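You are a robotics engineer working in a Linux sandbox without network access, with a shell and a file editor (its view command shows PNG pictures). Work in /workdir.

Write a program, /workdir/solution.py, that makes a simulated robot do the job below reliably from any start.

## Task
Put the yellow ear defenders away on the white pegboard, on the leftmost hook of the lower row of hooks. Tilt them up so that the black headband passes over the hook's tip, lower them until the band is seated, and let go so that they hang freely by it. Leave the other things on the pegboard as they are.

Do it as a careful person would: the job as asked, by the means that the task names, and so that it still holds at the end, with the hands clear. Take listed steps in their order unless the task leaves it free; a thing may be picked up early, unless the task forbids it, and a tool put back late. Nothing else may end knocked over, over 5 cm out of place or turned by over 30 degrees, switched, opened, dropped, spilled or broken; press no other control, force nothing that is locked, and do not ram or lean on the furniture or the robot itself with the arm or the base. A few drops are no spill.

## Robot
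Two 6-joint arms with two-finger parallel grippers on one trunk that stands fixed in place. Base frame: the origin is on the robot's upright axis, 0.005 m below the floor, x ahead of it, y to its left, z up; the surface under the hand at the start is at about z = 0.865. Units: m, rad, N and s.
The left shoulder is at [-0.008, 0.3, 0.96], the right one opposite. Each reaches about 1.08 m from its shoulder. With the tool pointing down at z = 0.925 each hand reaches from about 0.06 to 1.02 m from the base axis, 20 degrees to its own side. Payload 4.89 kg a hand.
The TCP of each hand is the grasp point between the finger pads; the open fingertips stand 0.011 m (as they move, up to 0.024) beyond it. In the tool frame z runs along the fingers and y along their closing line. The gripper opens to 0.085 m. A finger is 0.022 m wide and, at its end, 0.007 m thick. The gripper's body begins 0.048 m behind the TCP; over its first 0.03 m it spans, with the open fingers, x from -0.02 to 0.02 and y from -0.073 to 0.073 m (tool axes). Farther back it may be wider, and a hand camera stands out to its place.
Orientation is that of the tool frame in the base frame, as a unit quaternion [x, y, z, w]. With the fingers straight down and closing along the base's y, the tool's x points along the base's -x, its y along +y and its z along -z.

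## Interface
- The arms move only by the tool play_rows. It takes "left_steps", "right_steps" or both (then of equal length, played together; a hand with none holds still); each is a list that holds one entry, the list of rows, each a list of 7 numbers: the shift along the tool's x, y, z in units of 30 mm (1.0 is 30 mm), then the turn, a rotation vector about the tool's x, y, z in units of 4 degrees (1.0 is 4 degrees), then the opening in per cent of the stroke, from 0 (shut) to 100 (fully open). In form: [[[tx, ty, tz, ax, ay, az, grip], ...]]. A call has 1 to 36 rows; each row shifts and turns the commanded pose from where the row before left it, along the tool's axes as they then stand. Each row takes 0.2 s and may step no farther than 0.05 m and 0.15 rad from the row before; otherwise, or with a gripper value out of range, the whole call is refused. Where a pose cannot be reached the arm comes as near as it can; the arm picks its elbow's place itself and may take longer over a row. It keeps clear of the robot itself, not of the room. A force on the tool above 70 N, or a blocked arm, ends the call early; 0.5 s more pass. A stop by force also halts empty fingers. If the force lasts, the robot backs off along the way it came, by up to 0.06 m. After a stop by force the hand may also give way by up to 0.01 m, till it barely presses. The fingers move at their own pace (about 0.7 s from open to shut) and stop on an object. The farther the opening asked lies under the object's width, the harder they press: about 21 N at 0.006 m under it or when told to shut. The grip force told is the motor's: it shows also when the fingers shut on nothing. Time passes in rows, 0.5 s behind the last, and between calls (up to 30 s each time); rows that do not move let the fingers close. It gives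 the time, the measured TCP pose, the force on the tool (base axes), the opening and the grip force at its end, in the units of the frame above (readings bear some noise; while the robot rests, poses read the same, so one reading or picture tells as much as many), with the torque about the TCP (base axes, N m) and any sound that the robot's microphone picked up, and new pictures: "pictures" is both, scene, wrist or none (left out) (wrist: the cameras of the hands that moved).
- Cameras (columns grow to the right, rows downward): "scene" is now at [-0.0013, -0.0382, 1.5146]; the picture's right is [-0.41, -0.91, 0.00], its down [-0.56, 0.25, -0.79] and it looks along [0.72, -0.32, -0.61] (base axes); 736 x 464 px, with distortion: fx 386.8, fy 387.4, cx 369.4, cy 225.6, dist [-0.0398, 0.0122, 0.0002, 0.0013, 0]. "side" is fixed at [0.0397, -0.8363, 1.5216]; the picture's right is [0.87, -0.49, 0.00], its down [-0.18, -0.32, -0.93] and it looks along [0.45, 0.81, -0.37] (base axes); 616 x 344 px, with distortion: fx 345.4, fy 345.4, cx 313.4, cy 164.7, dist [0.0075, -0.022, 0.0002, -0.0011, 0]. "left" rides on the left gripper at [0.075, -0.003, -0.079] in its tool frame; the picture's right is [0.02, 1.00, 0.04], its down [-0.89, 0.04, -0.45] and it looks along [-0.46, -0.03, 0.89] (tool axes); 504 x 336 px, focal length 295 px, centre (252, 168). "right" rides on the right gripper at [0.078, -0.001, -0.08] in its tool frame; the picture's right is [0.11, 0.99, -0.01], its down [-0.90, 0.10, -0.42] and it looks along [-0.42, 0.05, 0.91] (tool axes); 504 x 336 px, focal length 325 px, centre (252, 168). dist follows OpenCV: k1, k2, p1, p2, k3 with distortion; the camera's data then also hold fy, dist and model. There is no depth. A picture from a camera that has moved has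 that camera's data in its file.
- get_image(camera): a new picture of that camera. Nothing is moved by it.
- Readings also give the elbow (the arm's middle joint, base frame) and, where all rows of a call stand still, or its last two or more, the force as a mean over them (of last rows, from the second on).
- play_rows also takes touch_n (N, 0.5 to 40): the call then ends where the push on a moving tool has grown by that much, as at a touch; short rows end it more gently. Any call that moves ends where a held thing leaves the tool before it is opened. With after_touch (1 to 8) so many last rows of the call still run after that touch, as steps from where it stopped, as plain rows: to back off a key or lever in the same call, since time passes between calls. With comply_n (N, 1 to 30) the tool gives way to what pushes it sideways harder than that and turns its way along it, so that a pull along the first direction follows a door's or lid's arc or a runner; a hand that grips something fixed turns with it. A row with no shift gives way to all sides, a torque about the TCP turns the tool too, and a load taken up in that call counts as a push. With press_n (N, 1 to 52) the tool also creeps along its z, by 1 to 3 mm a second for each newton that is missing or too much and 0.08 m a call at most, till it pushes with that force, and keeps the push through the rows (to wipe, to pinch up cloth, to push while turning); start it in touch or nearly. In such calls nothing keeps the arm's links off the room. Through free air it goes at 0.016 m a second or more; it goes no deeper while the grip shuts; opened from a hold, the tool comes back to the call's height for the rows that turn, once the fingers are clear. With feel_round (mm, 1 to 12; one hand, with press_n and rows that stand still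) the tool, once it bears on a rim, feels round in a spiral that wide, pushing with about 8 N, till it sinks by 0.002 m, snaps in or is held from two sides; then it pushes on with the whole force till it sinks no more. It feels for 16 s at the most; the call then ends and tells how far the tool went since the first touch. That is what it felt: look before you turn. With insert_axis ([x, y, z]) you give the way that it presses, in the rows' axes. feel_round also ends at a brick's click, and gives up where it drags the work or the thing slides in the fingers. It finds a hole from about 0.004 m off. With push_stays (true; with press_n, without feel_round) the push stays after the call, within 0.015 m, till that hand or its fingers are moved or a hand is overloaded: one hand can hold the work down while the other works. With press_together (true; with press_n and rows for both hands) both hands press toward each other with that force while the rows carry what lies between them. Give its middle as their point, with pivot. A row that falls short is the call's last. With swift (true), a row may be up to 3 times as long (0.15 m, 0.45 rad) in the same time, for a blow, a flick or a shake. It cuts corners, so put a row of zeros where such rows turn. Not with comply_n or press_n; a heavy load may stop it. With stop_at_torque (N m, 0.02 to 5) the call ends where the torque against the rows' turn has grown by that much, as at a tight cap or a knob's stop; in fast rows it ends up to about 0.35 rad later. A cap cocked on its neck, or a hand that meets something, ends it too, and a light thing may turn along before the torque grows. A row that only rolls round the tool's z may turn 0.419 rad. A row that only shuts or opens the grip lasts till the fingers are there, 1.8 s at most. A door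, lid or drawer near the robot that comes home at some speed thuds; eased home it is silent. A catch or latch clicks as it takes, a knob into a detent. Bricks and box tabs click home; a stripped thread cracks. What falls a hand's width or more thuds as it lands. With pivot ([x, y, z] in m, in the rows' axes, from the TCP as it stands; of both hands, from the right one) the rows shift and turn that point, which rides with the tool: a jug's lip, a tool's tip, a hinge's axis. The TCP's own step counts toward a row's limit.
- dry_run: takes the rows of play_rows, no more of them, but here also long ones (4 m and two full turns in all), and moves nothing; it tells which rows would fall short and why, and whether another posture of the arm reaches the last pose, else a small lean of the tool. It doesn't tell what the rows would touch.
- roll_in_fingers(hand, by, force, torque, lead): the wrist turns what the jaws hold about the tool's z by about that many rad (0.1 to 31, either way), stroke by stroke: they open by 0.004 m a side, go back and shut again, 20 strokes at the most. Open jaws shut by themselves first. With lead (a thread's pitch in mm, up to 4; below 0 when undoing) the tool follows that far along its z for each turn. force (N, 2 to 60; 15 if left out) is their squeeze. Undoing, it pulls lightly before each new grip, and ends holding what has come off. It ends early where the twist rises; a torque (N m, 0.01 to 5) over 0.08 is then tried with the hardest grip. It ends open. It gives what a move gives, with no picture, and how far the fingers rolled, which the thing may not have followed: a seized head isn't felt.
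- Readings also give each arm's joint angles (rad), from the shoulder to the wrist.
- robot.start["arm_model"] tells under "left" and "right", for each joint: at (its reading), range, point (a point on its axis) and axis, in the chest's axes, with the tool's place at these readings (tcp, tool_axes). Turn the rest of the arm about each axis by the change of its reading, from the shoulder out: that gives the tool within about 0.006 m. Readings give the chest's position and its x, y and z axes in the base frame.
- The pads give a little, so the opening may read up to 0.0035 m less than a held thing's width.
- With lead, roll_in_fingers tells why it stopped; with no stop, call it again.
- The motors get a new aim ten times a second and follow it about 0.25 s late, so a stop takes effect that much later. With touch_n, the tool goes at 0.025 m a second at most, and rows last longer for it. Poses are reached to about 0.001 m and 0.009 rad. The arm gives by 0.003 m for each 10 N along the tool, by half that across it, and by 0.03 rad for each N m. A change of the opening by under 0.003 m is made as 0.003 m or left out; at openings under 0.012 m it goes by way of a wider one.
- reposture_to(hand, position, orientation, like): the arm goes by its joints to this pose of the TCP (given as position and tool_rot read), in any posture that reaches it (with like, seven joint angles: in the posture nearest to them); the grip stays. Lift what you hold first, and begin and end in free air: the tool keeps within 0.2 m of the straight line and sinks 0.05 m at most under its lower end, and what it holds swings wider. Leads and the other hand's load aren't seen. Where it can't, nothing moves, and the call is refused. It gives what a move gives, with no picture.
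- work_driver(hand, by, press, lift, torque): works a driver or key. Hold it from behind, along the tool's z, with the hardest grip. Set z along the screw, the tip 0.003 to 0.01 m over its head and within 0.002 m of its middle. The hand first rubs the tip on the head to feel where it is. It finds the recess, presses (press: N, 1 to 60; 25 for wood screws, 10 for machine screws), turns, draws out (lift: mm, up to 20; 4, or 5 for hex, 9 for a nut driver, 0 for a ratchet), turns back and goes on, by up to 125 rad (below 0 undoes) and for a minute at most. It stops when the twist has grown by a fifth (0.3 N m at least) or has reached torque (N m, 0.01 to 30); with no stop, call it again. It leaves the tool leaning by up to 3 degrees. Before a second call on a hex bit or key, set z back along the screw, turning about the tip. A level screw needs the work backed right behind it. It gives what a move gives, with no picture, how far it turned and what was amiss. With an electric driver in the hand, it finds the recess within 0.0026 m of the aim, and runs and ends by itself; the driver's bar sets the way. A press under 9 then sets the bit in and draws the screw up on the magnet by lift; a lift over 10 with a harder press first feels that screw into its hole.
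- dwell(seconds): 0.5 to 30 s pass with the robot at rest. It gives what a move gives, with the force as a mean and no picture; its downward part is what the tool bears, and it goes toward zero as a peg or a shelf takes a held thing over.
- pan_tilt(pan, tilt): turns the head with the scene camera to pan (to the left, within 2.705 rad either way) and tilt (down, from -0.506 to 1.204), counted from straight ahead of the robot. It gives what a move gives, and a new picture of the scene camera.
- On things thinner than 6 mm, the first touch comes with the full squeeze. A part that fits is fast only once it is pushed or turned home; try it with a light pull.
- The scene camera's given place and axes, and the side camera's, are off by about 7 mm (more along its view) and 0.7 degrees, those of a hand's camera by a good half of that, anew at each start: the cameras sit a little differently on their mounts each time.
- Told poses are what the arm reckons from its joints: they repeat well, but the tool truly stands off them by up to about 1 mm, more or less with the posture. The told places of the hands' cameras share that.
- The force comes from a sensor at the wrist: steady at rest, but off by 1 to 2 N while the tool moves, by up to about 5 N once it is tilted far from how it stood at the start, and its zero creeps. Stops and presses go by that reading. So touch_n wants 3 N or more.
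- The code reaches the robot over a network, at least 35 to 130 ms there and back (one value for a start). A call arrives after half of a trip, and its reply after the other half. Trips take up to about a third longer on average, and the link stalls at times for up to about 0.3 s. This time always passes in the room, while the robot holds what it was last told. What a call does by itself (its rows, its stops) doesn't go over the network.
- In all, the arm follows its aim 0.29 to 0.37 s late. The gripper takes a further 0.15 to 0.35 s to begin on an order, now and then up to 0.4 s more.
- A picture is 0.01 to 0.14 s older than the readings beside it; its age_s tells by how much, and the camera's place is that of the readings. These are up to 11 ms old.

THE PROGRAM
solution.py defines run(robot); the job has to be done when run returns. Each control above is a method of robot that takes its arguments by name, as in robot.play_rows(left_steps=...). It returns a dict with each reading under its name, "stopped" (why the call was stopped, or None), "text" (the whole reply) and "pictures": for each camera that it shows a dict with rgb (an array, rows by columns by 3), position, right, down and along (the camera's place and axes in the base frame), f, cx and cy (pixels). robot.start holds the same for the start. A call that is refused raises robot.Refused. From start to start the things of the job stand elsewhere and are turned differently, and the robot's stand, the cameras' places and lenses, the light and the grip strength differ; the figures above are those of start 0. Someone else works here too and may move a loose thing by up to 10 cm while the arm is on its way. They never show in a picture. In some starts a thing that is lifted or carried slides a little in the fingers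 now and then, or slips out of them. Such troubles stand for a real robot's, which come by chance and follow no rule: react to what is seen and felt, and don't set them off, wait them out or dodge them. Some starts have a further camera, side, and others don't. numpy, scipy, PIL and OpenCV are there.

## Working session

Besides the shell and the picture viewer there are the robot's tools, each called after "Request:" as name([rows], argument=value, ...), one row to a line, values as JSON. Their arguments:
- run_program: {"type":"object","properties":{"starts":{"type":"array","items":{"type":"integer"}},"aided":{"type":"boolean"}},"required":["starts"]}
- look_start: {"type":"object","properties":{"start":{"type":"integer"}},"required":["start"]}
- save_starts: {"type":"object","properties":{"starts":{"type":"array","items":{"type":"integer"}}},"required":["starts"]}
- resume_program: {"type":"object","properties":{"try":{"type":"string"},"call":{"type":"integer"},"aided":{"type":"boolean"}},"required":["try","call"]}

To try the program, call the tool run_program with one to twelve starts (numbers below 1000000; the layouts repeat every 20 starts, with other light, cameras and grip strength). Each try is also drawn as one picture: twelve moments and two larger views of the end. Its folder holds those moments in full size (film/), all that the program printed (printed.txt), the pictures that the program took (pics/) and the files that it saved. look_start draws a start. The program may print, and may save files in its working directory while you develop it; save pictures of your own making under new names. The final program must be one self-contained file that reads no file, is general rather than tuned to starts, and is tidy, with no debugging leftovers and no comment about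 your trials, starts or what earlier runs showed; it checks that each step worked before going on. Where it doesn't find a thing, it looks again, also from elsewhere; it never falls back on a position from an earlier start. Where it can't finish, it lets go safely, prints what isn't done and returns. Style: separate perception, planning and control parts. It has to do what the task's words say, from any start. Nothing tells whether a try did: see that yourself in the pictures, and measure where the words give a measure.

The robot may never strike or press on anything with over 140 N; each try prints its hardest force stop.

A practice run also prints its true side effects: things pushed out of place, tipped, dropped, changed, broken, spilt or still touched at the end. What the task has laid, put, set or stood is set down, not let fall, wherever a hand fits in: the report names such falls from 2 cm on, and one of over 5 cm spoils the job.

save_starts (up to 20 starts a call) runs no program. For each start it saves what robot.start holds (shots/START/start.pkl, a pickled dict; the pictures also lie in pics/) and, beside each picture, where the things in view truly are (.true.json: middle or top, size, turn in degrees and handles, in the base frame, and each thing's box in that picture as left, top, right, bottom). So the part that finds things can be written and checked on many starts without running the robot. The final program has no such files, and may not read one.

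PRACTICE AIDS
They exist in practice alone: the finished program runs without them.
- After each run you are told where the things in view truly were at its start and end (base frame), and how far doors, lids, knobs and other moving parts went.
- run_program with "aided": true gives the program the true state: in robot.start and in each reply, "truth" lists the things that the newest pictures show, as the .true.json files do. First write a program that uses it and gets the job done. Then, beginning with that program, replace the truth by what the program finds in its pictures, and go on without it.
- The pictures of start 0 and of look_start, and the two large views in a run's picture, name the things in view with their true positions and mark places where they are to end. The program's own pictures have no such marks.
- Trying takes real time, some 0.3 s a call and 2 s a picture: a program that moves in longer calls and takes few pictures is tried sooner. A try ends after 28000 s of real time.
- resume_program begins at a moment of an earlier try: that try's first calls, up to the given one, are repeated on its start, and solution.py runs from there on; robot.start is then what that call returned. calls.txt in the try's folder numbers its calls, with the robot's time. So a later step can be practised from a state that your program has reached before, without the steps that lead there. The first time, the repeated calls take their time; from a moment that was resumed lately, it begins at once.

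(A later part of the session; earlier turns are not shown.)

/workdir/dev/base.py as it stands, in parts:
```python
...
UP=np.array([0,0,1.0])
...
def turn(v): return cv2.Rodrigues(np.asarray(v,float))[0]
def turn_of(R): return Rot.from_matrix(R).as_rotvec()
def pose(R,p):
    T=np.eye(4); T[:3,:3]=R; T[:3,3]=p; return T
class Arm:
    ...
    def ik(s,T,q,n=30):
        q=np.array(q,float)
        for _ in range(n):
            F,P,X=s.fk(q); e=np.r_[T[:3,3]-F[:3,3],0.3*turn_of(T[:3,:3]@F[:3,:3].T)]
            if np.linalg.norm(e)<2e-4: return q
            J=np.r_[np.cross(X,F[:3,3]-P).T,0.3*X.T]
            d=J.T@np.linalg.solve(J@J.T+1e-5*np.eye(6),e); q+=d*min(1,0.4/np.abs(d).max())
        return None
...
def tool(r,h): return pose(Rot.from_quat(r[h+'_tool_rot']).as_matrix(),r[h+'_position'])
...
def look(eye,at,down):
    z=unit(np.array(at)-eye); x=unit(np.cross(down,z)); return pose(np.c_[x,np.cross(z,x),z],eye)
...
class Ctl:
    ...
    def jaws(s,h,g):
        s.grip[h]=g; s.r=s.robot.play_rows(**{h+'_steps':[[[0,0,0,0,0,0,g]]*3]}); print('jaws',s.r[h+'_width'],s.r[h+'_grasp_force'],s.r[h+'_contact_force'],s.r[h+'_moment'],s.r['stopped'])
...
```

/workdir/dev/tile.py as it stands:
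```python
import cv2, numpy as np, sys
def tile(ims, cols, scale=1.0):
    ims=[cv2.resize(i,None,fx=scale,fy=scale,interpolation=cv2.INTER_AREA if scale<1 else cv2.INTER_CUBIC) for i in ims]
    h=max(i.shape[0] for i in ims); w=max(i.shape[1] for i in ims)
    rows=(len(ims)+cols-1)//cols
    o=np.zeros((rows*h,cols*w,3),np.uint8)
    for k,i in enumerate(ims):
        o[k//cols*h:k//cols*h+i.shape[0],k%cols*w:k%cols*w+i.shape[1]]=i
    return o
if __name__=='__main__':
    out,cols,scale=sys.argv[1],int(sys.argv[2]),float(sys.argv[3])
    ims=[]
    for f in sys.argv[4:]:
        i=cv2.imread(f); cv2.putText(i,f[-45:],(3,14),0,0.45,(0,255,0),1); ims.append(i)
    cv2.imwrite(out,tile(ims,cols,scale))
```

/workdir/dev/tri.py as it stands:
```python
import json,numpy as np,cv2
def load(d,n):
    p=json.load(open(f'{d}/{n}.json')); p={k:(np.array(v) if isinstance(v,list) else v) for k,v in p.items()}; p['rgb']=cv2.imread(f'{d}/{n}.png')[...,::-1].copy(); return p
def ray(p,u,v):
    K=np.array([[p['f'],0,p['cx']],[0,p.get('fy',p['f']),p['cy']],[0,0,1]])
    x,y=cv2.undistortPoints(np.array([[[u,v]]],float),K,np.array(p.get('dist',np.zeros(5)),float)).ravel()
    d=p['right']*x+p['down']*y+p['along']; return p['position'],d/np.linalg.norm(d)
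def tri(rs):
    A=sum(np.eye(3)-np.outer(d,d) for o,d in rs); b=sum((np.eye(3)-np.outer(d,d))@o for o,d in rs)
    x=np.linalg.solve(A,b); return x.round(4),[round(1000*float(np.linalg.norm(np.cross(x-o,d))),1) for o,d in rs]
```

```bash
cd /workdir/runs; for s in 4 8; do grep -E "^(left err|jaws|\{|\[)" 004_start$s/printed.txt | sed "s/'name': 'ear defenders', //; s/'size': .0.126, 0.191, 0.082.,//" | cut -c1-140 | head -24; done; cd 004_start4/pics; ls *.png; python3 /workdir/dev/tile.py /workdir/dev/a.png 4 0.95 $(ls *left.png | tail -n +2) $(ls *right.png | tail -n +2)
```

```text
left err mm [-0.6 -0.2  0.3] deg [ 0.27  0.13 -0.21] None F [0.0, 0.1, 0.1] M [0.01, 0.02, 0.01] w 0.0389 0.1 [ 0.705 -0.058  1.913  1.962  
left err mm [0.6 0.1 0.1] deg [-0.31 -0.24  0.15] None F [0.4, 0.3, 0.6] M [0.0, 0.08, -0.01] w 0.0389 0.0 [0.686 0.03  2.114 2.258 1.431 2.
left err mm [-0.8 -0.2 -0.1] deg [-0.13  0.4   0.09] None F [0.1, 0.2, -0.2] M [-0.02, 0.03, 0.01] w 0.0389 0.0 [0.702 0.131 2.157 2.395 1.4
jaws 0.0103 23.5 [0.3, 0.2, 0.2] [0.03, 0.04, 0.03] None
jaws 0.0103 24.2 [0.2, 0.0, 0.1] [0.06, 0.01, 0.02] None
{'centre': [0.37, -0.055, 0.906],  'yaw': 4.0, 'tilt': 0, 'foot_top_z': [0.865, 0.948], 'handles': [[0.363, 0.035, 0.882]]}
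left err mm [-0.3 -0.1 -0.7] deg [ 0.42 -0.04 -0.19] None F [0.2, 0.2, -2.8] M [0.14, 0.17, -0.01] w 0.0103 23.8 [0.707 0.051 2.087 2.243 1.
{'centre': [0.37, -0.056, 0.953],  'yaw': 4.0, 'tilt': 2, 'foot_top_z': [0.908, 0.999], 'handles': [[0.364, 0.035, 0.932]]}
left err mm [-0.6  1.   0.6] deg [-0.14 -0.11 -0.19] None F [0.0, -0.1, -2.4] M [0.2, 0.15, -0.01] w 0.0103 23.5 [ 0.702 -0.091  1.813  1.83
{'centre': [0.37, -0.055, 1.105],  'yaw': 4.0, 'tilt': 2, 'foot_top_z': [1.06, 1.15], 'handles': [[0.364, 0.035, 1.083]]}
[0.3, 0.0, -2.8]
{'centre': [0.37, -0.055, 1.105],  'yaw': 4.0, 'tilt': 2, 'foot_top_z': [1.06, 1.15], 'handles': [[0.364, 0.035, 1.083]]}
left err mm [-0.8  0.7  0.9] deg [-0.01 -0.58  0.21] None F [-3.4, -1.2, -2.7] M [0.2, -0.11, 0.17] w 0.0103 24.0 [0.241 0.147 1.744 3.286 1
{'centre': [0.703, 0.147, 1.278],  'yaw': -83.0, 'tilt': 92, 'foot_top_z': [1.175, 1.38], 'handles': [[0.722, 0.159, 1.368]]}
left err mm [ 0.8  0.1 -1.4] deg [-0.3   0.14 -0.01] None F [-2.6, -0.8, -3.1] M [0.2, -0.15, 0.16] w 0.0103 24.1 [0.148 0.494 1.271 3.152 1
{'centre': [0.872, 0.161, 1.277],  'yaw': -84.0, 'tilt': 91, 'foot_top_z': [1.175, 1.379], 'handles': [[0.893, 0.173, 1.367]]}
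left err mm [-0.5  0.1 -0. ] deg [ 0.13 -0.25  0.03] None F [-3.2, -1.1, -2.9] M [0.2, -0.12, 0.18] w 0.0103 24.2 [0.122 0.686 0.963 3.047 1
{'centre': [0.951, 0.168, 1.277],  'yaw': -84.0, 'tilt': 92, 'foot_top_z': [1.175, 1.379], 'handles': [[0.971, 0.179, 1.367]]}
left err mm [-0.9  0.5  8.1] deg [-0.27 -0.27  0.15] stopped in row 14 (left hand): the force on the tool changed by as much as was asked; t
{'centre': [0.951, 0.168, 1.246],  'yaw': -83.0, 'tilt': 92, 'foot_top_z': [1.143, 1.349], 'handles': [[0.971, 0.181, 1.336]]}
jaws 0.0216 0.0 [-2.8, -0.7, -0.1] [0.06, -0.04, 0.13] None
{'centre': [0.957, 0.177, 1.243],  'yaw': -85.0, 'tilt': 96, 'foot_top_z': [1.143, 1.343], 'handles': [[0.971, 0.177, 1.335]]}
left err mm [0.1 1.  0. ] deg [0. 0. 0.] None F [-2.4, -0.9, -0.4] M [0.07, -0.07, 0.15] w 0.0216 0.1 [0.152 0.504 1.297 3.189 1.808 0.04 ]
{'centre': [0.957, 0.177, 1.243],  'yaw': -85.0, 'tilt': 96, 'foot_top_z': [1.143, 1.343], 'handles': [[0.971, 0.177, 1.335]]}
left err mm [-0.5  0.6 -0.1] deg [-0.04 -0.32  0.05] None F [0.2, -0.2, 0.7] M [0.01, 0.05, 0.01] w 0.038 0.2 [ 0.695 -0.386  2.15   1.808  
left err mm [-0.3  0.1 -0. ] deg [0.31 0.37 0.03] None F [0.7, 0.2, 0.4] M [-0.06, 0.09, 0.01] w 0.038 0.1 [ 0.716 -0.272  2.347  2.105  1.7
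left err mm [-0.2 -0.3 -0.5] deg [-0.18 -0.12 -0.02] None F [0.1, -0.1, -0.3] M [0.0, 0.01, 0.01] w 0.038 0.1 [ 0.693 -0.183  2.443  2.306  
jaws 0.012 38.8 [-0.5, 0.0, 1.9] [-0.07, -0.19, -0.08] None
jaws 0.012 38.6 [-0.3, -0.4, 1.8] [-0.03, -0.18, -0.08] None
{'centre': [0.319, 0.083, 0.908],  'yaw': 24.0, 'tilt': 1, 'foot_top_z': [0.866, 0.951], 'handles': [[0.281, 0.164, 0.884]]}
left err mm [ 0.1  0.7 -0.3] deg [ 0.16  0.41 -0.14] None F [0.3, 0.5, -2.7] M [0.09, 0.22, -0.02] w 0.012 38.5 [ 0.689 -0.279  2.351  2.108
{'centre': [0.32, 0.083, 0.956],  'yaw': 24.0, 'tilt': 2, 'foot_top_z': [0.911, 1.001], 'handles': [[0.282, 0.165, 0.933]]}
left err mm [0.2 1.2 0.2] deg [-0.18  0.02  0.4 ] None F [0.1, -0.3, -2.6] M [0.21, 0.18, 0.0] w 0.012 38.9 [ 0.688 -0.403  2.028  1.669  1.
{'centre': [0.32, 0.084, 1.107],  'yaw': 25.0, 'tilt': 2, 'foot_top_z': [1.062, 1.151], 'handles': [[0.282, 0.166, 1.084]]}
[-0.3, -0.2, -2.4]
{'centre': [0.32, 0.084, 1.106],  'yaw': 25.0, 'tilt': 2, 'foot_top_z': [1.062, 1.151], 'handles': [[0.282, 0.166, 1.083]]}
left err mm [-0.6 -1.7  0.3] deg [-0.16 -0.49 -0.2 ] None F [-1.0, -3.7, -4.5] M [0.09, -0.4, 0.53] w 0.012 38.5 [ 0.435  0.284  1.653  3.57
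{'centre': [0.667, 0.012, 1.286],  'yaw': -88.0, 'tilt': 91, 'foot_top_z': [1.177, 1.394], 'handles': [[0.688, 0.035, 1.373]]}
left err mm [ 0.7 -1.1 -0.8] deg [-0.03  0.35 -0.22] None F [0.1, -3.9, -4.8] M [0.09, -0.47, 0.52] w 0.012 38.7 [ 0.312  0.606  1.171  3.39
{'centre': [0.837, 0.016, 1.284],  'yaw': -88.0, 'tilt': 90, 'foot_top_z': [1.177, 1.392], 'handles': [[0.86, 0.038, 1.372]]}
left err mm [ 0.1  0.5 -0.2] deg [ 0.18  0.   -0.22] None F [-0.6, -3.2, -4.2] M [0.09, -0.37, 0.45] w 0.012 38.6 [ 0.274  0.801  0.838  3.2
{'centre': [0.917, 0.019, 1.285],  'yaw': -88.0, 'tilt': 91, 'foot_top_z': [1.177, 1.392], 'handles': [[0.939, 0.041, 1.372]]}
left err mm [-0.4  0.9  4.2] deg [-0.1  -0.2   0.31] stopped in row 14 (left hand): the force on the tool changed by as much as was asked; t
{'centre': [0.917, 0.019, 1.25],  'yaw': -87.0, 'tilt': 91, 'foot_top_z': [1.142, 1.358], 'handles': [[0.939, 0.041, 1.338]]}
jaws 0.0208 0.0 [-0.2, -3.6, -2.2] [-0.04, -0.38, 0.51] None
{'centre': [0.924, 0.031, 1.245],  'yaw': -90.0, 'tilt': 96, 'foot_top_z': [1.144, 1.347], 'handles': [[0.938, 0.034, 1.337]]}
left err mm [-0.4 -0.3  0.3] deg [-0.03 -0.12  0.14] None F [0.6, -2.9, -1.7] M [-0.01, -0.32, 0.39] w 0.0208 0.0 [ 0.298  0.62   1.255  3.5
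{'centre': [0.924, 0.031, 1.245],  'yaw': -90.0, 'tilt': 96, 'foot_top_z': [1.144, 1.347], 'handles': [[0.938, 0.034, 1.337]]}
000_left.png
000_right.png
000_scene.png
000_side.png
004_left.png
007_left.png
011_left.png
012_scene.png
014_left.png
015_scene.png
017_left.png
020_left.png
023_left.png
024_scene.png
026_right.png
029_left.png
030_right.png
032_left.png
033_right.png
036_left.png
037_right.png
039_left.png
040_right.png
042_left.png
043_right.png
046_left.png
047_right.png
```

View /workdir/dev/a.png

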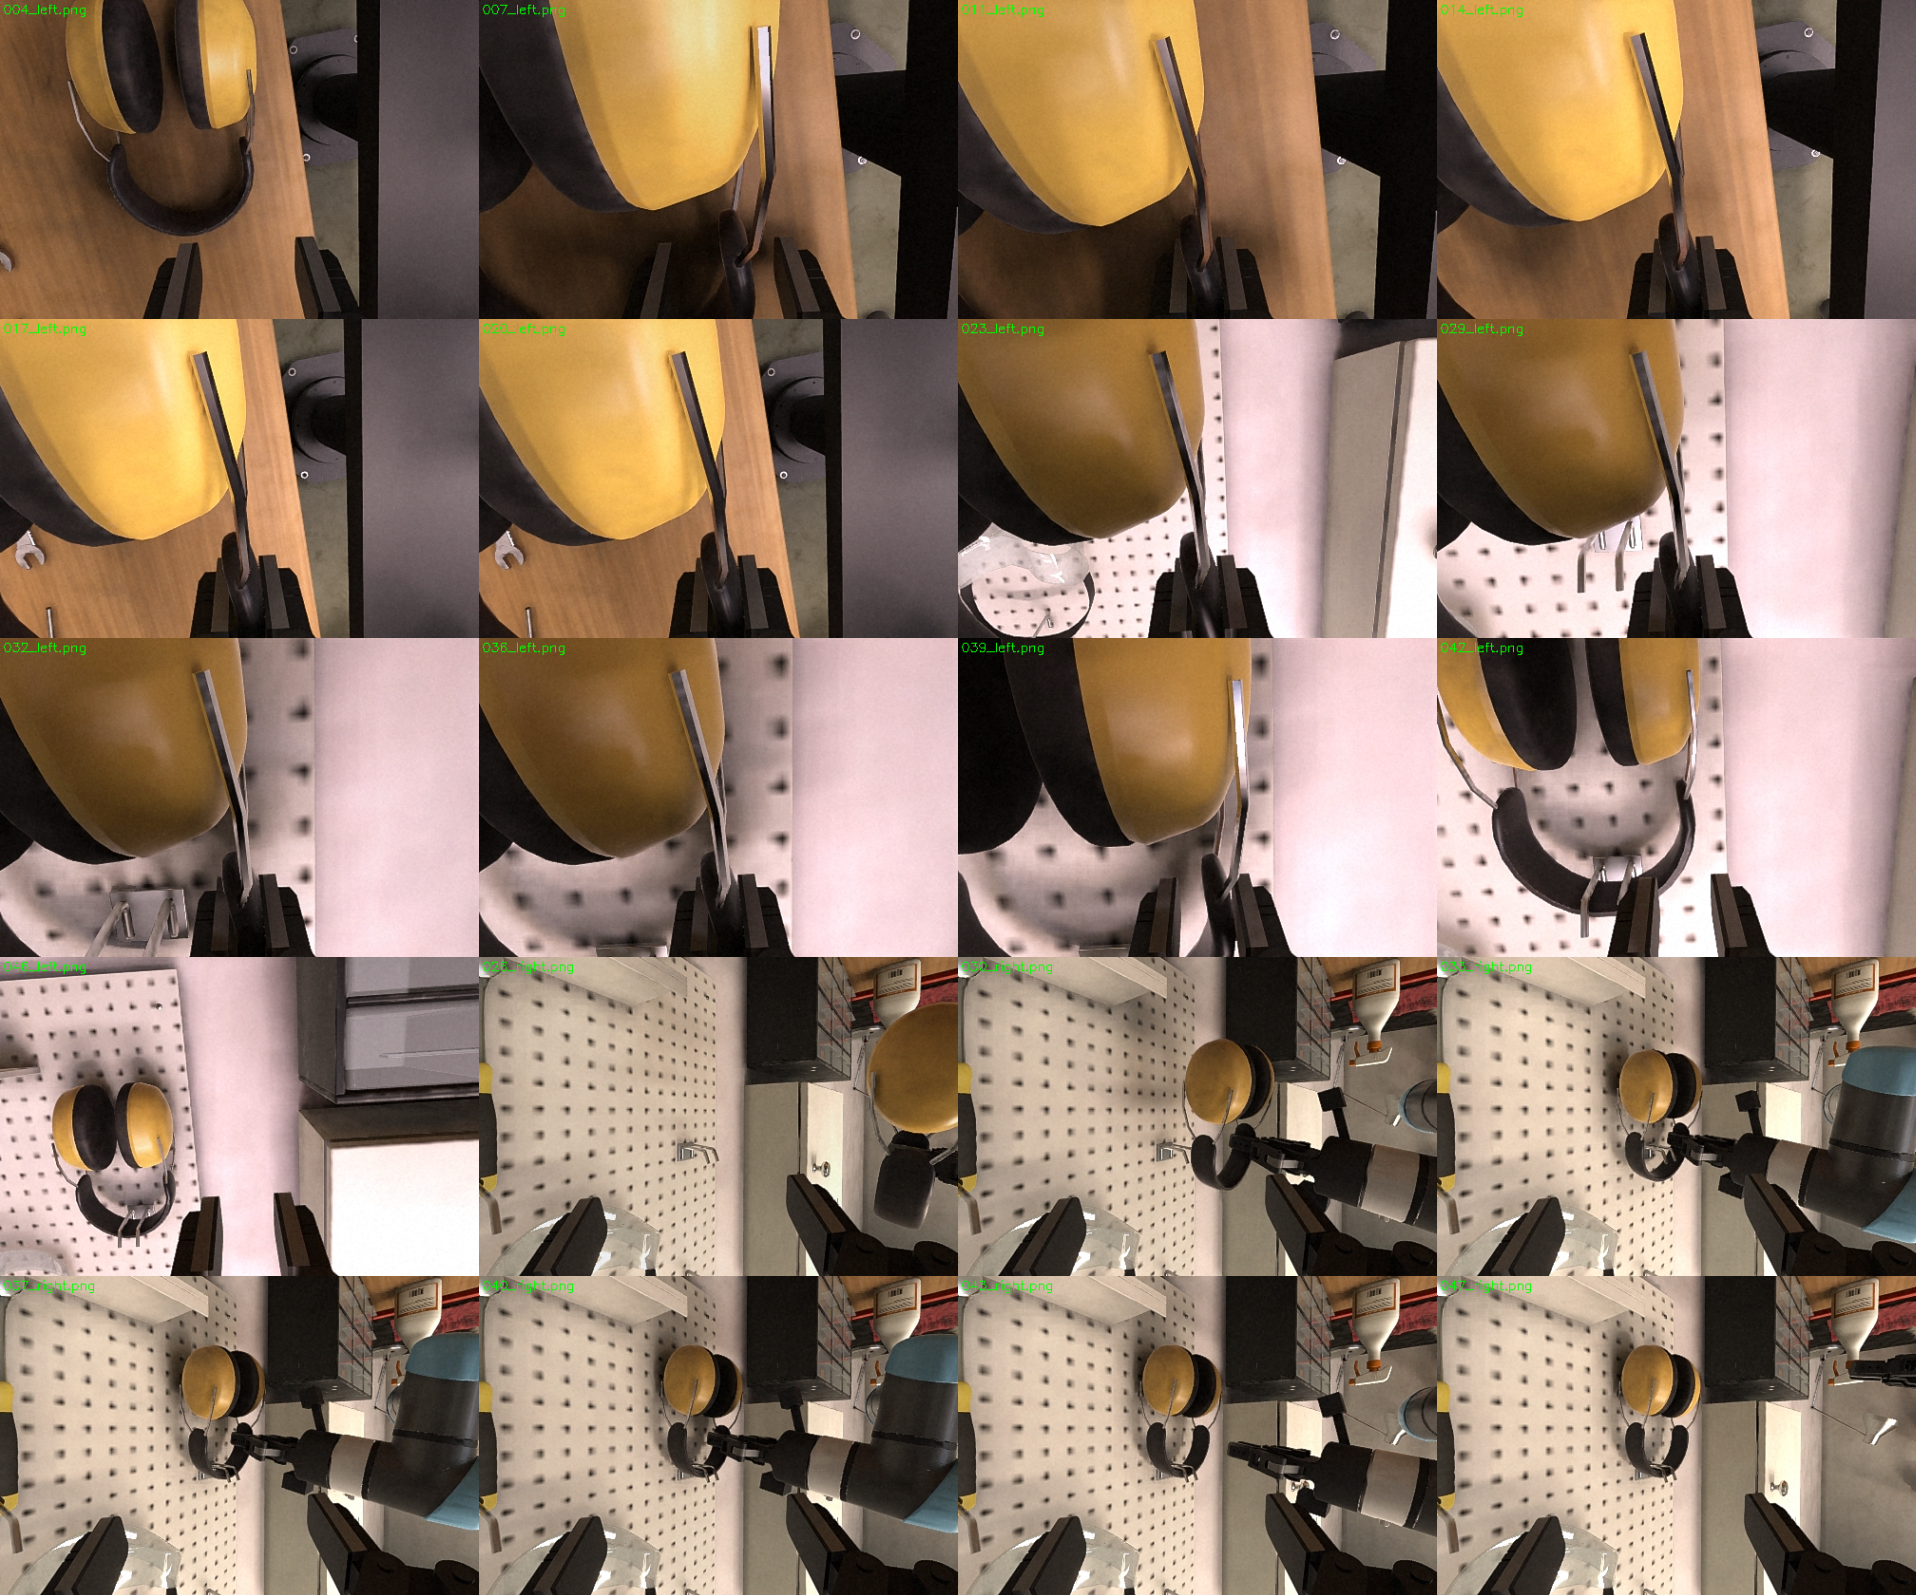

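```bash
cd /workdir/dev; cat > shape.py <<'E'
import numpy as np, cv2, pickle, sys
from scipy.optimize import least_squares
from scipy.interpolate import CubicSpline
from base import unit,turn,turn_of,pose,UP,Rot
from tri import load
from tile import tile
class View:
    def __init__(s,p):
        s.rgb=p['rgb']; s.f=p['f']; s.c=np.array([p['cx']-0.5,p['cy']-0.5])
        s.pose=pose(Rot.from_matrix(np.c_[p['right'],p['down'],p['along']]).as_matrix(),p['position'])
        im=cv2.GaussianBlur(s.rgb.astype(np.float32),(0,0),0.7)
        s.dark=-np.sqrt(im[...,0]+im[...,1]+5)/2
        s.yel=((im[...,0]+im[...,1])/2-im[...,2])/np.sqrt(im[...,0]+im[...,1]+20)/1.5
    def proj(s,X):
        Y=(X-s.pose[:3,3])@s.pose[:3,:3]; return Y[...,:2]/np.maximum(Y[...,2:],5e-3)*s.f+s.c
# mm. rings: offset along axis, centre along length, half length, half thickness
P0=dict(cup=np.array([24,-92,3.,2.2,0.]),
 cush=np.array([[-17,0,38,30],[-14,0,45,37],[-8,0,48,40],[0,0,47,39.]]),
 shell=np.array([[0,0,49,41],[5,0,49,41],[20,0,43,37],[28,-2,35,30],[35,-5,20,18],[38,-7,5,5.]]),
 band=np.array([47,47.5,48.5,49,49.5,52,54.]), half=np.array([17,17,17,17,17,14,7.]), misc=np.array([3.5,121.]))
def build(P):
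    parts=[]; a=np.linspace(0,2*np.pi,32,endpoint=False)
    x0,y0,toe,e,egg=P['cup']; c=np.sign(np.cos(a))*abs(np.cos(a))**(2/e); s=np.sign(np.sin(a))*abs(np.sin(a))**(2/e)*(1+egg/10*c)
    for side in (-1,1):
        for lab,k in ((1,'cush'),(2,'shell')):
            rings=P[k].copy()
            if k=='cush': rings[-1,0]=0
            else: rings[0,0]=0
            V=np.concatenate([np.c_[0*a+r[0],r[1]+r[2]*c,r[3]*s] for r in rings])@turn(UP*np.radians(-toe)).T+[x0,y0,0]
            parts.append((lab,V*[side,1,1]/1000))
    end=P['misc'][1]; st=np.array([0,.22,.44,.64,.82,.93,1])*end
    t=np.r_[0:.83:.082,.88,.93,.97,1]*end; t=np.r_[-t[:0:-1],t]
    r=CubicSpline(np.r_[-st[:0:-1],st],np.r_[P['band'][:0:-1],P['band']])(t); w=np.interp(abs(t),st,P['half'])
    sec=np.array([[1,.75],[.45,1],[-.45,1],[-1,.75],[-1,-.75],[-.45,-1],[.45,-1],[1,-.75]])
    S=[np.c_[np.outer(ri+sec[:,0]*P['misc'][0],[np.sin(ti),np.cos(ti)]),sec[:,1]*wi]/1000 for ri,wi,ti in zip(r,w,np.radians(t))]
    parts+=[(1,np.r_[A,B]) for A,B in zip(S,S[1:])]
    return parts
def contour(parts,T,v):
    eye=(v.pose[:3,3]-T[:3,3])@T[:3,:3]
    cups=sorted(range(4),key=lambda i:-max(parts[i][1][:,0].mean()-eye[0],eye[0]-parts[i][1][:,0].mean()))
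    band=list(range(4,len(parts))); order=cups+band if eye[1]>-0.035 else band+cups
    lab=np.zeros(v.rgb.shape[:2],np.uint8); out=[]; offs=np.cumsum([0]+[len(p[1]) for p in parts])
    for i in order:
        l,V=parts[i]; uv=v.proj(V@T[:3,:3].T+T[:3,3]); h=cv2.convexHull(uv.astype(np.float32),returnPoints=False).ravel()
        cv2.fillConvexPoly(lab,np.round(uv[h]*16).astype(np.int32),l,shift=4)
        for a,b in zip(h,np.roll(h,-1)):
            d=uv[b]-uv[a]; L=np.hypot(*d)
            if L<1.5: continue
            k=int(L//8)+1
            for f in (np.arange(k)+.5)/k: out.append([offs[i]+a,offs[i]+b,f,l,*(uv[a]+f*d),d[1]/L,-d[0]/L])
    o=np.array(out); H,W=lab.shape
    o=o[(o[:,4]>5)&(o[:,4]<W-6)&(o[:,5]>5)&(o[:,5]<H-6)]
    at=lambda p:lab[np.round(p[:,1]).astype(int),np.round(p[:,0]).astype(int)]
    li=at(o[:,4:6]-1.5*o[:,6:8]); lo=at(o[:,4:6]+2*o[:,6:8])
    k=(li==o[:,3])&(lo!=o[:,3])
    return o[k],lo[k],lab
def search(v,o,lo,R):
    s=np.arange(-R-1,R+1.01,0.5); p=(o[:,None,4:6]+s[None,:,None]*o[:,None,6:8]).astype(np.float32)
    d=cv2.remap(v.dark,p,None,cv2.INTER_LINEAR,borderMode=cv2.BORDER_REPLICATE); y=cv2.remap(v.yel,p,None,cv2.INTER_LINEAR,borderMode=cv2.BORDER_REPLICATE)
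    prof=np.where((o[:,3]==1)[:,None],d,np.where((lo==1)[:,None],-d,y))
    g=prof[:,:-4]-prof[:,4:]; s=s[2:-2]
    j=(g*np.exp(-0.5*(s/R)**2)).argmax(1); st=g[np.arange(len(g)),j]
    return s[j],np.clip((st-0.15)/0.5,0,1)
def lying(h,yaw):
    R=turn(UP*np.radians(yaw))@turn([-np.radians(10),0,0]); return pose(R,np.array(h)-0.047*R[:,1])
def hung(h,c,yaw,tilt):
    a=np.radians(yaw+90); n=np.array([np.cos(a),np.sin(a),0]); l=np.cross(UP,n)
    R=turn(-n*np.arcsin((np.array(h)-c)@l/0.092))@turn(l*np.radians(100-tilt))@np.c_[-l,UP,-n]; return pose(R,np.array(h)-0.047*R[:,1])
def mv(T,x): return pose(T[:3,:3]@turn(x[3:6]*0.01),T[:3,3]+T[:3,:3]@x[:3]*0.001)
if __name__=='__main__':
    D0='../runs/003_start0/pics';D4='../runs/004_start4/pics';D8='../runs/004_start8/pics'
    objs=[lying([0.414,-0.178,0.882],-14),lying([0.366,0.028,0.882],-2),hung([0.971,0.177,1.335],[0.957,0.177,1.243],-85,96),hung([0.893,0.173,1.367],[0.872,0.161,1.277],-84,91),hung([0.722,0.159,1.368],[0.703,0.147,1.278],-83,92),
      hung([0.938,0.034,1.337],[0.924,0.031,1.245],-90,96),hung([0.86,0.038,1.372],[0.837,0.016,1.284],-88,90)]
    obs=[(D0,n+'_right',0,0) for n in '006 008 011 016 013'.split()]+[(D4,'004_left',1,1),(D4,'007_left',1,1),(D4,'039_left',2,1),(D4,'042_left',2,1),(D4,'046_left',2,1),(D4,'047_right',2,2),(D4,'030_right',3,2),(D4,'029_left',3,1),(D4,'026_right',4,2),(D4,'023_left',4,1),
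      (D8,'042_left',5,3),(D8,'046_left',5,3),(D8,'047_right',5,4),(D8,'030_right',6,4),(D8,'029_left',6,3)]
    views=[View(load(d,n)) for d,n,_,_ in obs]; base=[v.pose.copy() for v in views]
    keys=list(P0); sz=np.cumsum([0]+[P0[k].size for k in keys]); ns=sz[-1]
    def unpack(x):
        P={k:P0[k]+x[sz[i]:sz[i+1]].reshape(P0[k].shape) for i,k in enumerate(keys)}
        Ts=[mv(T,x[ns+6*i:]) for i,T in enumerate(objs)]
        for v,b,ob in zip(views,base,obs): v.pose=mv(b,x[ns+6*len(objs)+6*ob[3]:])
        return P,Ts
    x=np.zeros(ns+6*len(objs)+30)
    for it,mm in enumerate([12,10,8,6,5,4,4,3,3,2,2,2,1.5,1.5]):
        P,Ts=unpack(x); parts=build(P); cs=[]
        for v,ob in zip(views,obs):
            T=Ts[ob[2]]; o,lo,_=contour(parts,T,v); ppm=v.f/np.linalg.norm(T[:3,3]-0.04*T[:3,1]-v.pose[:3,3])/1000
            s,w=search(v,o,lo,max(2.5,round(mm*ppm))); cs.append((o,o[:,4:6]+s[:,None]*o[:,6:8],w/max(1,ppm*0.7)))
        def res(x):
            P,Ts=unpack(x); V=np.concatenate([p[1] for p in build(P)]); r=[]
            for v,ob,(o,tg,w) in zip(views,obs,cs):
                T=Ts[ob[2]]; pr=lambda i:v.proj(V[i.astype(int)]@T[:3,:3].T+T[:3,3])
                r.append(((pr(o[:,0])*(1-o[:,2:3])+pr(o[:,1])*o[:,2:3]-tg)*o[:,6:8]).sum(1)*w)
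            r=np.concatenate(r); k=mm/3; r=np.sign(r)*k*np.sqrt(np.log1p((r/k)**2))
            return np.r_[r,x[:ns]*(10 if it<3 else 0.5),x[ns:ns+6*len(objs)]*1.5,x[-30:]*np.tile([.5,.5,.5,3,3,3],5)]
        sol=least_squares(res,x,max_nfev=6); x=sol.x; print(mm,np.median(abs(sol.fun)))
    P,Ts=unpack(x); np.set_printoptions(suppress=True,precision=1)
    for k in P: print(k,P[k].round(1).tolist())
    print(x[ns:].reshape(-1,6)); pickle.dump(P,open('shape.pkl','wb'))
    parts=build(P); ims=[]
    V=np.concatenate([p[1] for p in parts])
    for T in Ts[:2]:
        W=V@T[:3,:3].T+T[:3,3]; print('tilt',np.degrees(np.arcsin(T[2,1])),T[2,3],W[:640,2].min(),W[640:,2].min(),W[:,2].max(),np.ptp(V,axis=0)*1000)
    for v,ob in zip(views,obs):
        o,lo,lab=contour(parts,Ts[ob[2]],v); x0,y0,w,h=cv2.boundingRect(lab); m=max(w,h)+16; k=390/m
        M=np.array([[k,0,-k*(x0+w/2-m/2)],[0,k,-k*(y0+h/2-m/2)]]); im=cv2.warpAffine(v.rgb[...,::-1],M,(390,390),flags=cv2.INTER_CUBIC)
        for p in o: cv2.circle(im,tuple(np.round(M@[p[4],p[5],1]).astype(int)),1,(0,255,0) if p[3]==1 else (255,0,0),-1)
        ims.append(im)
    cv2.imwrite('a.png',tile(ims,5))
E
time python3 shape.py
```

```text
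12 1.0582990147955198
10 0.7870585992166866
8 0.7626118502693464
6 0.4128001481674801
5 0.4082550682315643
4 0.4164623975202269
4 0.42956283733820544
3 0.3978162617091391
3 0.40442711458918434
2 0.3449376874308641
2 0.34767113678406
2 0.3565821736023108
1.5 0.2965200525322128
1.5 0.29261737556913625
cup [27.7, -90.0, 0.0, 2.0, -0.1]
cush [[-14.5, 0.0, 38.2, 34.1], [-11.9, -0.3, 46.9, 39.6], [-8.6, -0.4, 49.4, 41.2], [0.0, -0.4, 49.1, 40.1]]
shell [[0.0, -0.6, 49.0, 39.8], [4.2, -0.5, 49.8, 40.7], [21.2, -0.4, 44.1, 36.8], [26.9, -0.2, 38.5, 30.4], [34.0, -2.2, 22.2, 17.1], [35.0, -7.1, 4.8, 5.0]]
band [47.0, 46.9, 48.4, 51.1, 54.1, 55.4, 56.9]
half [16.4, 16.4, 16.6, 16.5, 16.6, 15.3, 7.4]
misc [3.6, 119.7]
[[ 1.2 -0.9  0.9  0.3  0.4 -0.7]
 [-0.2  0.4  0.2  0.  -0.2 -0.9]
 [ 0.5  0.3  0.3  0.3 -0.  -0.1]
 [ 0.4 -0.4 -0.3  0.2  0.2 -0.2]
 [ 0.   0.2 -0.3 -0.5 -0.1 -0.3]
 [-0.2  0.4 -0.   0.4  0.6  0.3]
 [ 0.3 -0.1 -0.4  0.1  0.4  0.3]
 [-3.2 -2.6 -7.4  0.2  0.4 -0.5]
 [ 5.1 -4.9 -0.6 -0.   0.1  0.1]
 [ 2.3  0.1 -0.2 -0.1  0.1 -0.3]
 [-1.7  0.6 -2.1  0.6 -0.1  0. ]
 [ 2.6 -1.1  0.   0.2  0.2 -0.3]]
tilt -9.851355451034907 0.8912101162871104 0.8651768419386657 0.8667827675580839 0.9482452755929528 [125.4 190.9  82.4]
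tilt -9.997170468424061 0.8902743003181713 0.8644425625931627 0.8657323395934534 0.9475607817499951 [125.4 190.9  82.4]
real	0m38.232s
user	0m53.112s
sys	0m0.293s
```

View /workdir/dev/a.png

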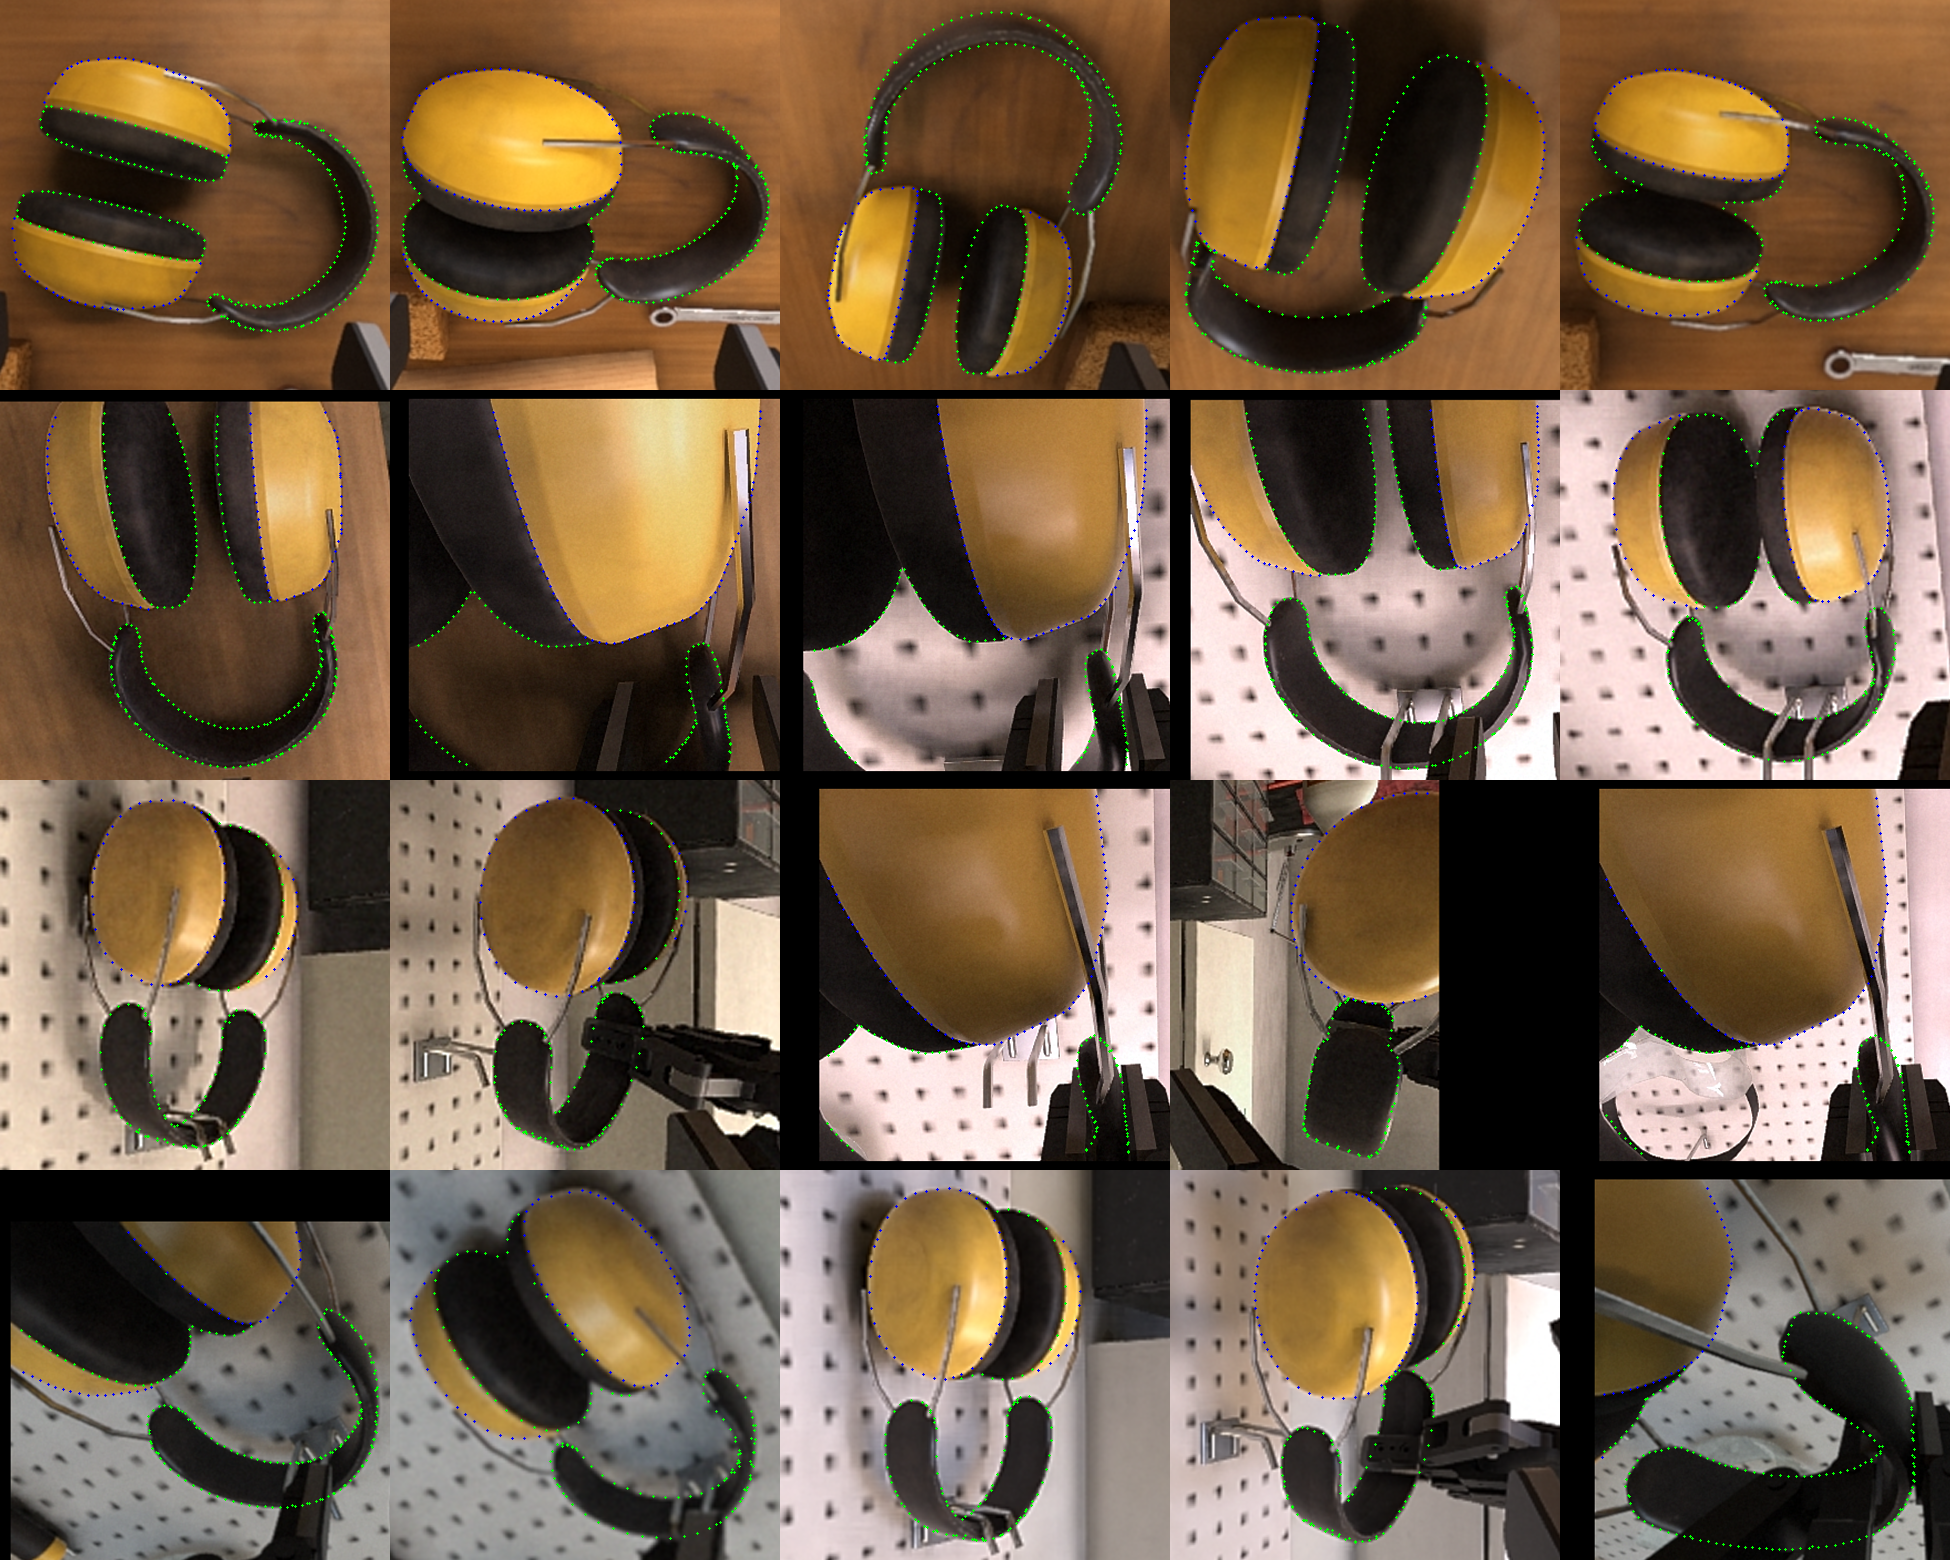

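```bash
cd /workdir; cat > dev/ex3.py <<'E'
def thing(r,n):
    return ([t for t in r['truth'] if n in t['name']] or [None])[0]
def grasp(side,th,lean,depth=0.007):
    th=np.radians(th); r=np.array([side*np.sin(th),np.cos(th),0]); t=np.array([side*np.cos(th),-np.sin(th),0])
    z=-UP*np.cos(np.radians(lean))-t*np.sin(np.radians(lean)); y=np.cross(-UP,t); x=np.cross(y,z)
    return pose(np.c_[x,y,z],r*0.053-depth*z)
def shift(T,d): return pose(T[:3,:3],T[:3,3]+d)
def route(arm,q,A,B,step=0.04,ang=0.12):
    ax=np.cross(A[:3,2],B[:3,2]); sw=ax/max(np.linalg.norm(ax),1e-9)*np.arctan2(np.linalg.norm(ax),A[:3,2]@B[:3,2])
    tw=turn_of((turn(sw)@A[:3,:3]).T@B[:3,:3])[2]; d=B[:3,3]-A[:3,3]
    for w in (tw,tw-np.sign(tw)*2*np.pi):
        n=int(np.ceil(max(np.linalg.norm(d)/step,np.hypot(w,np.linalg.norm(sw))/ang,1)))
        P=[pose(turn(sw*t)@A[:3,:3]@turn(UP*w*t),A[:3,3]+t*d) for t in np.arange(1,n+1)/n]; k=q
        for T in P:
            k=arm.ik(T,k)
            if k is None or (k<arm.range[:,0]+0.05).any() or (k>arm.range[:,1]-0.05).any(): break
        else: return P,k
    return None,None
def run(robot):
    c=Ctl(robot); E=thing(robot.start,'ear'); Hk=thing(robot.start,'hook'); H=np.array(Hk['top'])
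    arms={h:Arm(robot.start,h) for h in ('left','right')}; SG={'left':1,'right':-1}; log={'start':robot.start}
    def go(h,B,step=0.04,ang=0.12,**k):
        A=tool(c.r,h); P,_=route(arms[h],c.q(h),A,B,step,ang)
        if P is None: print('NO ROUTE',h,B[:3,3]); return False
        rows=[]
        for Q in P:
            D=np.linalg.inv(A)@Q; A=Q; rows.append([*map(float,D[:3,3]/0.03),*map(float,turn_of(D[:3,:3])/np.radians(4)),c.grip[h]])
        for i in range(0,len(rows),36):
            c.r=robot.play_rows(**{h+'_steps':[rows[i:i+36]]},**k)
            extra=c.r['text'].split('head pan')[1].split('\n')[1:]
            if extra: print(c.r['clock'],extra)
            if c.r['stopped']: print('STOP',c.r['stopped'][:150]); return False
        e=np.linalg.norm(tool(c.r,h)[:3,3]-B[:3,3])
        if e>0.004: print('SHORT',h,e)
        return True
    def pic(tag,cam):
        r=robot.get_image(camera=cam); log[tag]=dict(c.r,**{k:r[k] for k in ('pictures','truth')}); return r
    def ear(tag,cam,h=None):
        E=thing(pic(tag,cam),'ear')
        if E and h:
            T=np.linalg.inv(tool(c.r,h)); f=lambda p:np.round((T@[*p,1])[:3]*1000).astype(int)
            print(tag,c.r['clock'],'in tool',f(E['centre']),f(E['handles'][0]),'w',c.r[h+'_width'],c.r[h+'_grasp_force'],E['tilt'],E['centre'])
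        return E
    def lying(E):
        R=turn(UP*np.radians(E['yaw']))@turn([-np.radians(10),0,0]); return pose(R,np.array(E['handles'][0])-0.0535*R[:,1])
    DOWN=np.diag([-1.,1,-1]); park={h:pose(DOWN,[0.33,0.6*SG[h],1.38]) for h in SG}
    for h in SG: go(h,park[h])
    log['board']=robot.pan_tilt(pan=0.0,tilt=0.2)
    a=np.radians(Hk['yaw']+90); n=np.array([np.cos(a),np.sin(a),0]); l=np.cross(UP,n)
    def eye(h,at,dist,yaw,pitch,roll):
        d=turn(-UP*SG[h]*np.radians(yaw))@turn(-l*np.radians(pitch))@n
        return look(at-dist*d,at,UP)@pose(turn(UP*np.radians(roll)*SG[h]),[0,0,0])@np.linalg.inv(c.mount[h])
    for h in SG:
        for i,v in enumerate([(0.38,5,30,25),(0.33,42,25,0),(0.33,28,0,-30)]):
            go(h,eye(h,H+0.03*n-0.02*l,*v)); pic(f'survey_{h}{i}',h)
        go(h,park[h])
    log['bench']=robot.pan_tilt(pan=0.0,tilt=0.85); E=thing(log['bench'],'ear')
    Rh=turn(l*np.radians(8))@np.c_[-l,UP,-n]; Oh=pose(Rh,H+0.003*n+0.038*UP-0.053*Rh[:,1])
    def plan(O,hands):
        for th,lean in ((85,0),(70,0),(55,20)):
            for h,side in (('left',-1),('right',1),('left',1),('right',-1)):
                if h not in hands: continue
                G=grasp(side,th,lean); T=O@G; C=T@c.mount[h]; mid=(O@[0,-0.04,0,1])[:3]
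                hover=shift(T,mid-0.27*C[:3,2]-C[:3,3]); flat=pose(np.c_[-l,n,UP],np.r_[(H-0.45*n)[:2],O[2,3]+0.15])@G
                W=[hover,shift(T,-0.085*T[:3,2]),T,shift(T,0.12*UP),flat,shift(Oh@G,-0.3*n-0.05*UP),shift(Oh@G,-0.075*n),Oh@G,shift(Oh@G,0.015*n)]
                q=c.q(h); A=tool(c.r,h)
                for B in W:
                    P,q=route(arms[h],q,A,B,0.08,0.3); A=B
                    if P is None: break
                else: print('plan',h,side,th,lean); return h,W
    h,W=plan(lying(E),SG); o='left' if h=='right' else 'right'
    c.grip[h]=42
    for k in range(3):
        go(h,W[0]); E2=ear(f'hover{k}',h) or ear('x','scene')
        if E2['centre']==E['centre']:
            go(h,W[1]); E2=ear(f'pre{k}',h) or ear('x','scene')
            if E2['centre']==E['centre']: break
        print('MOVED',k,list(log)[-2:],E['centre'],E2['centre'],E['yaw'],E2['yaw']); E=E2; h,W=plan(lying(E),[h])
    def rest():
        go(h,W[2],touch_n=6); ear('at',h,h); c.jaws(h,0); ear('shut',h,h)
        for tag,B in zip(('lift','flat','up'),W[3:6]):
            if not go(h,B,0.03,0.1): return
            ear(tag,h,h)
        go(o,eye(o,H-0.02*n-0.03*UP,0.35,48,12,0))
        if not go(h,W[6],0.03): return
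        ear('front',h,h); pic('front_o',o)
        if not go(h,W[7],touch_n=4): return
        ear('in',h,h); pic('in_o',o)
        go(h,shift(W[7],-0.03*UP),0.003,touch_n=3); ear('down',h,h); pic('down_o',o)
        c.jaws(h,28); ear('open',h,h); T=tool(c.r,h); go(h,shift(T,-0.07*T[:3,2]),0.01); go(h,W[5]); pic('end',h); pic('end_o',o)
        return True
    if not rest():
        robot.dwell(seconds=2); print(ear('dropped','scene',h))
    pickle.dump(log,open('log.pkl','wb'))
E
cat dev/base.py dev/ex3.py > solution.py
```

```text
(no output)
```

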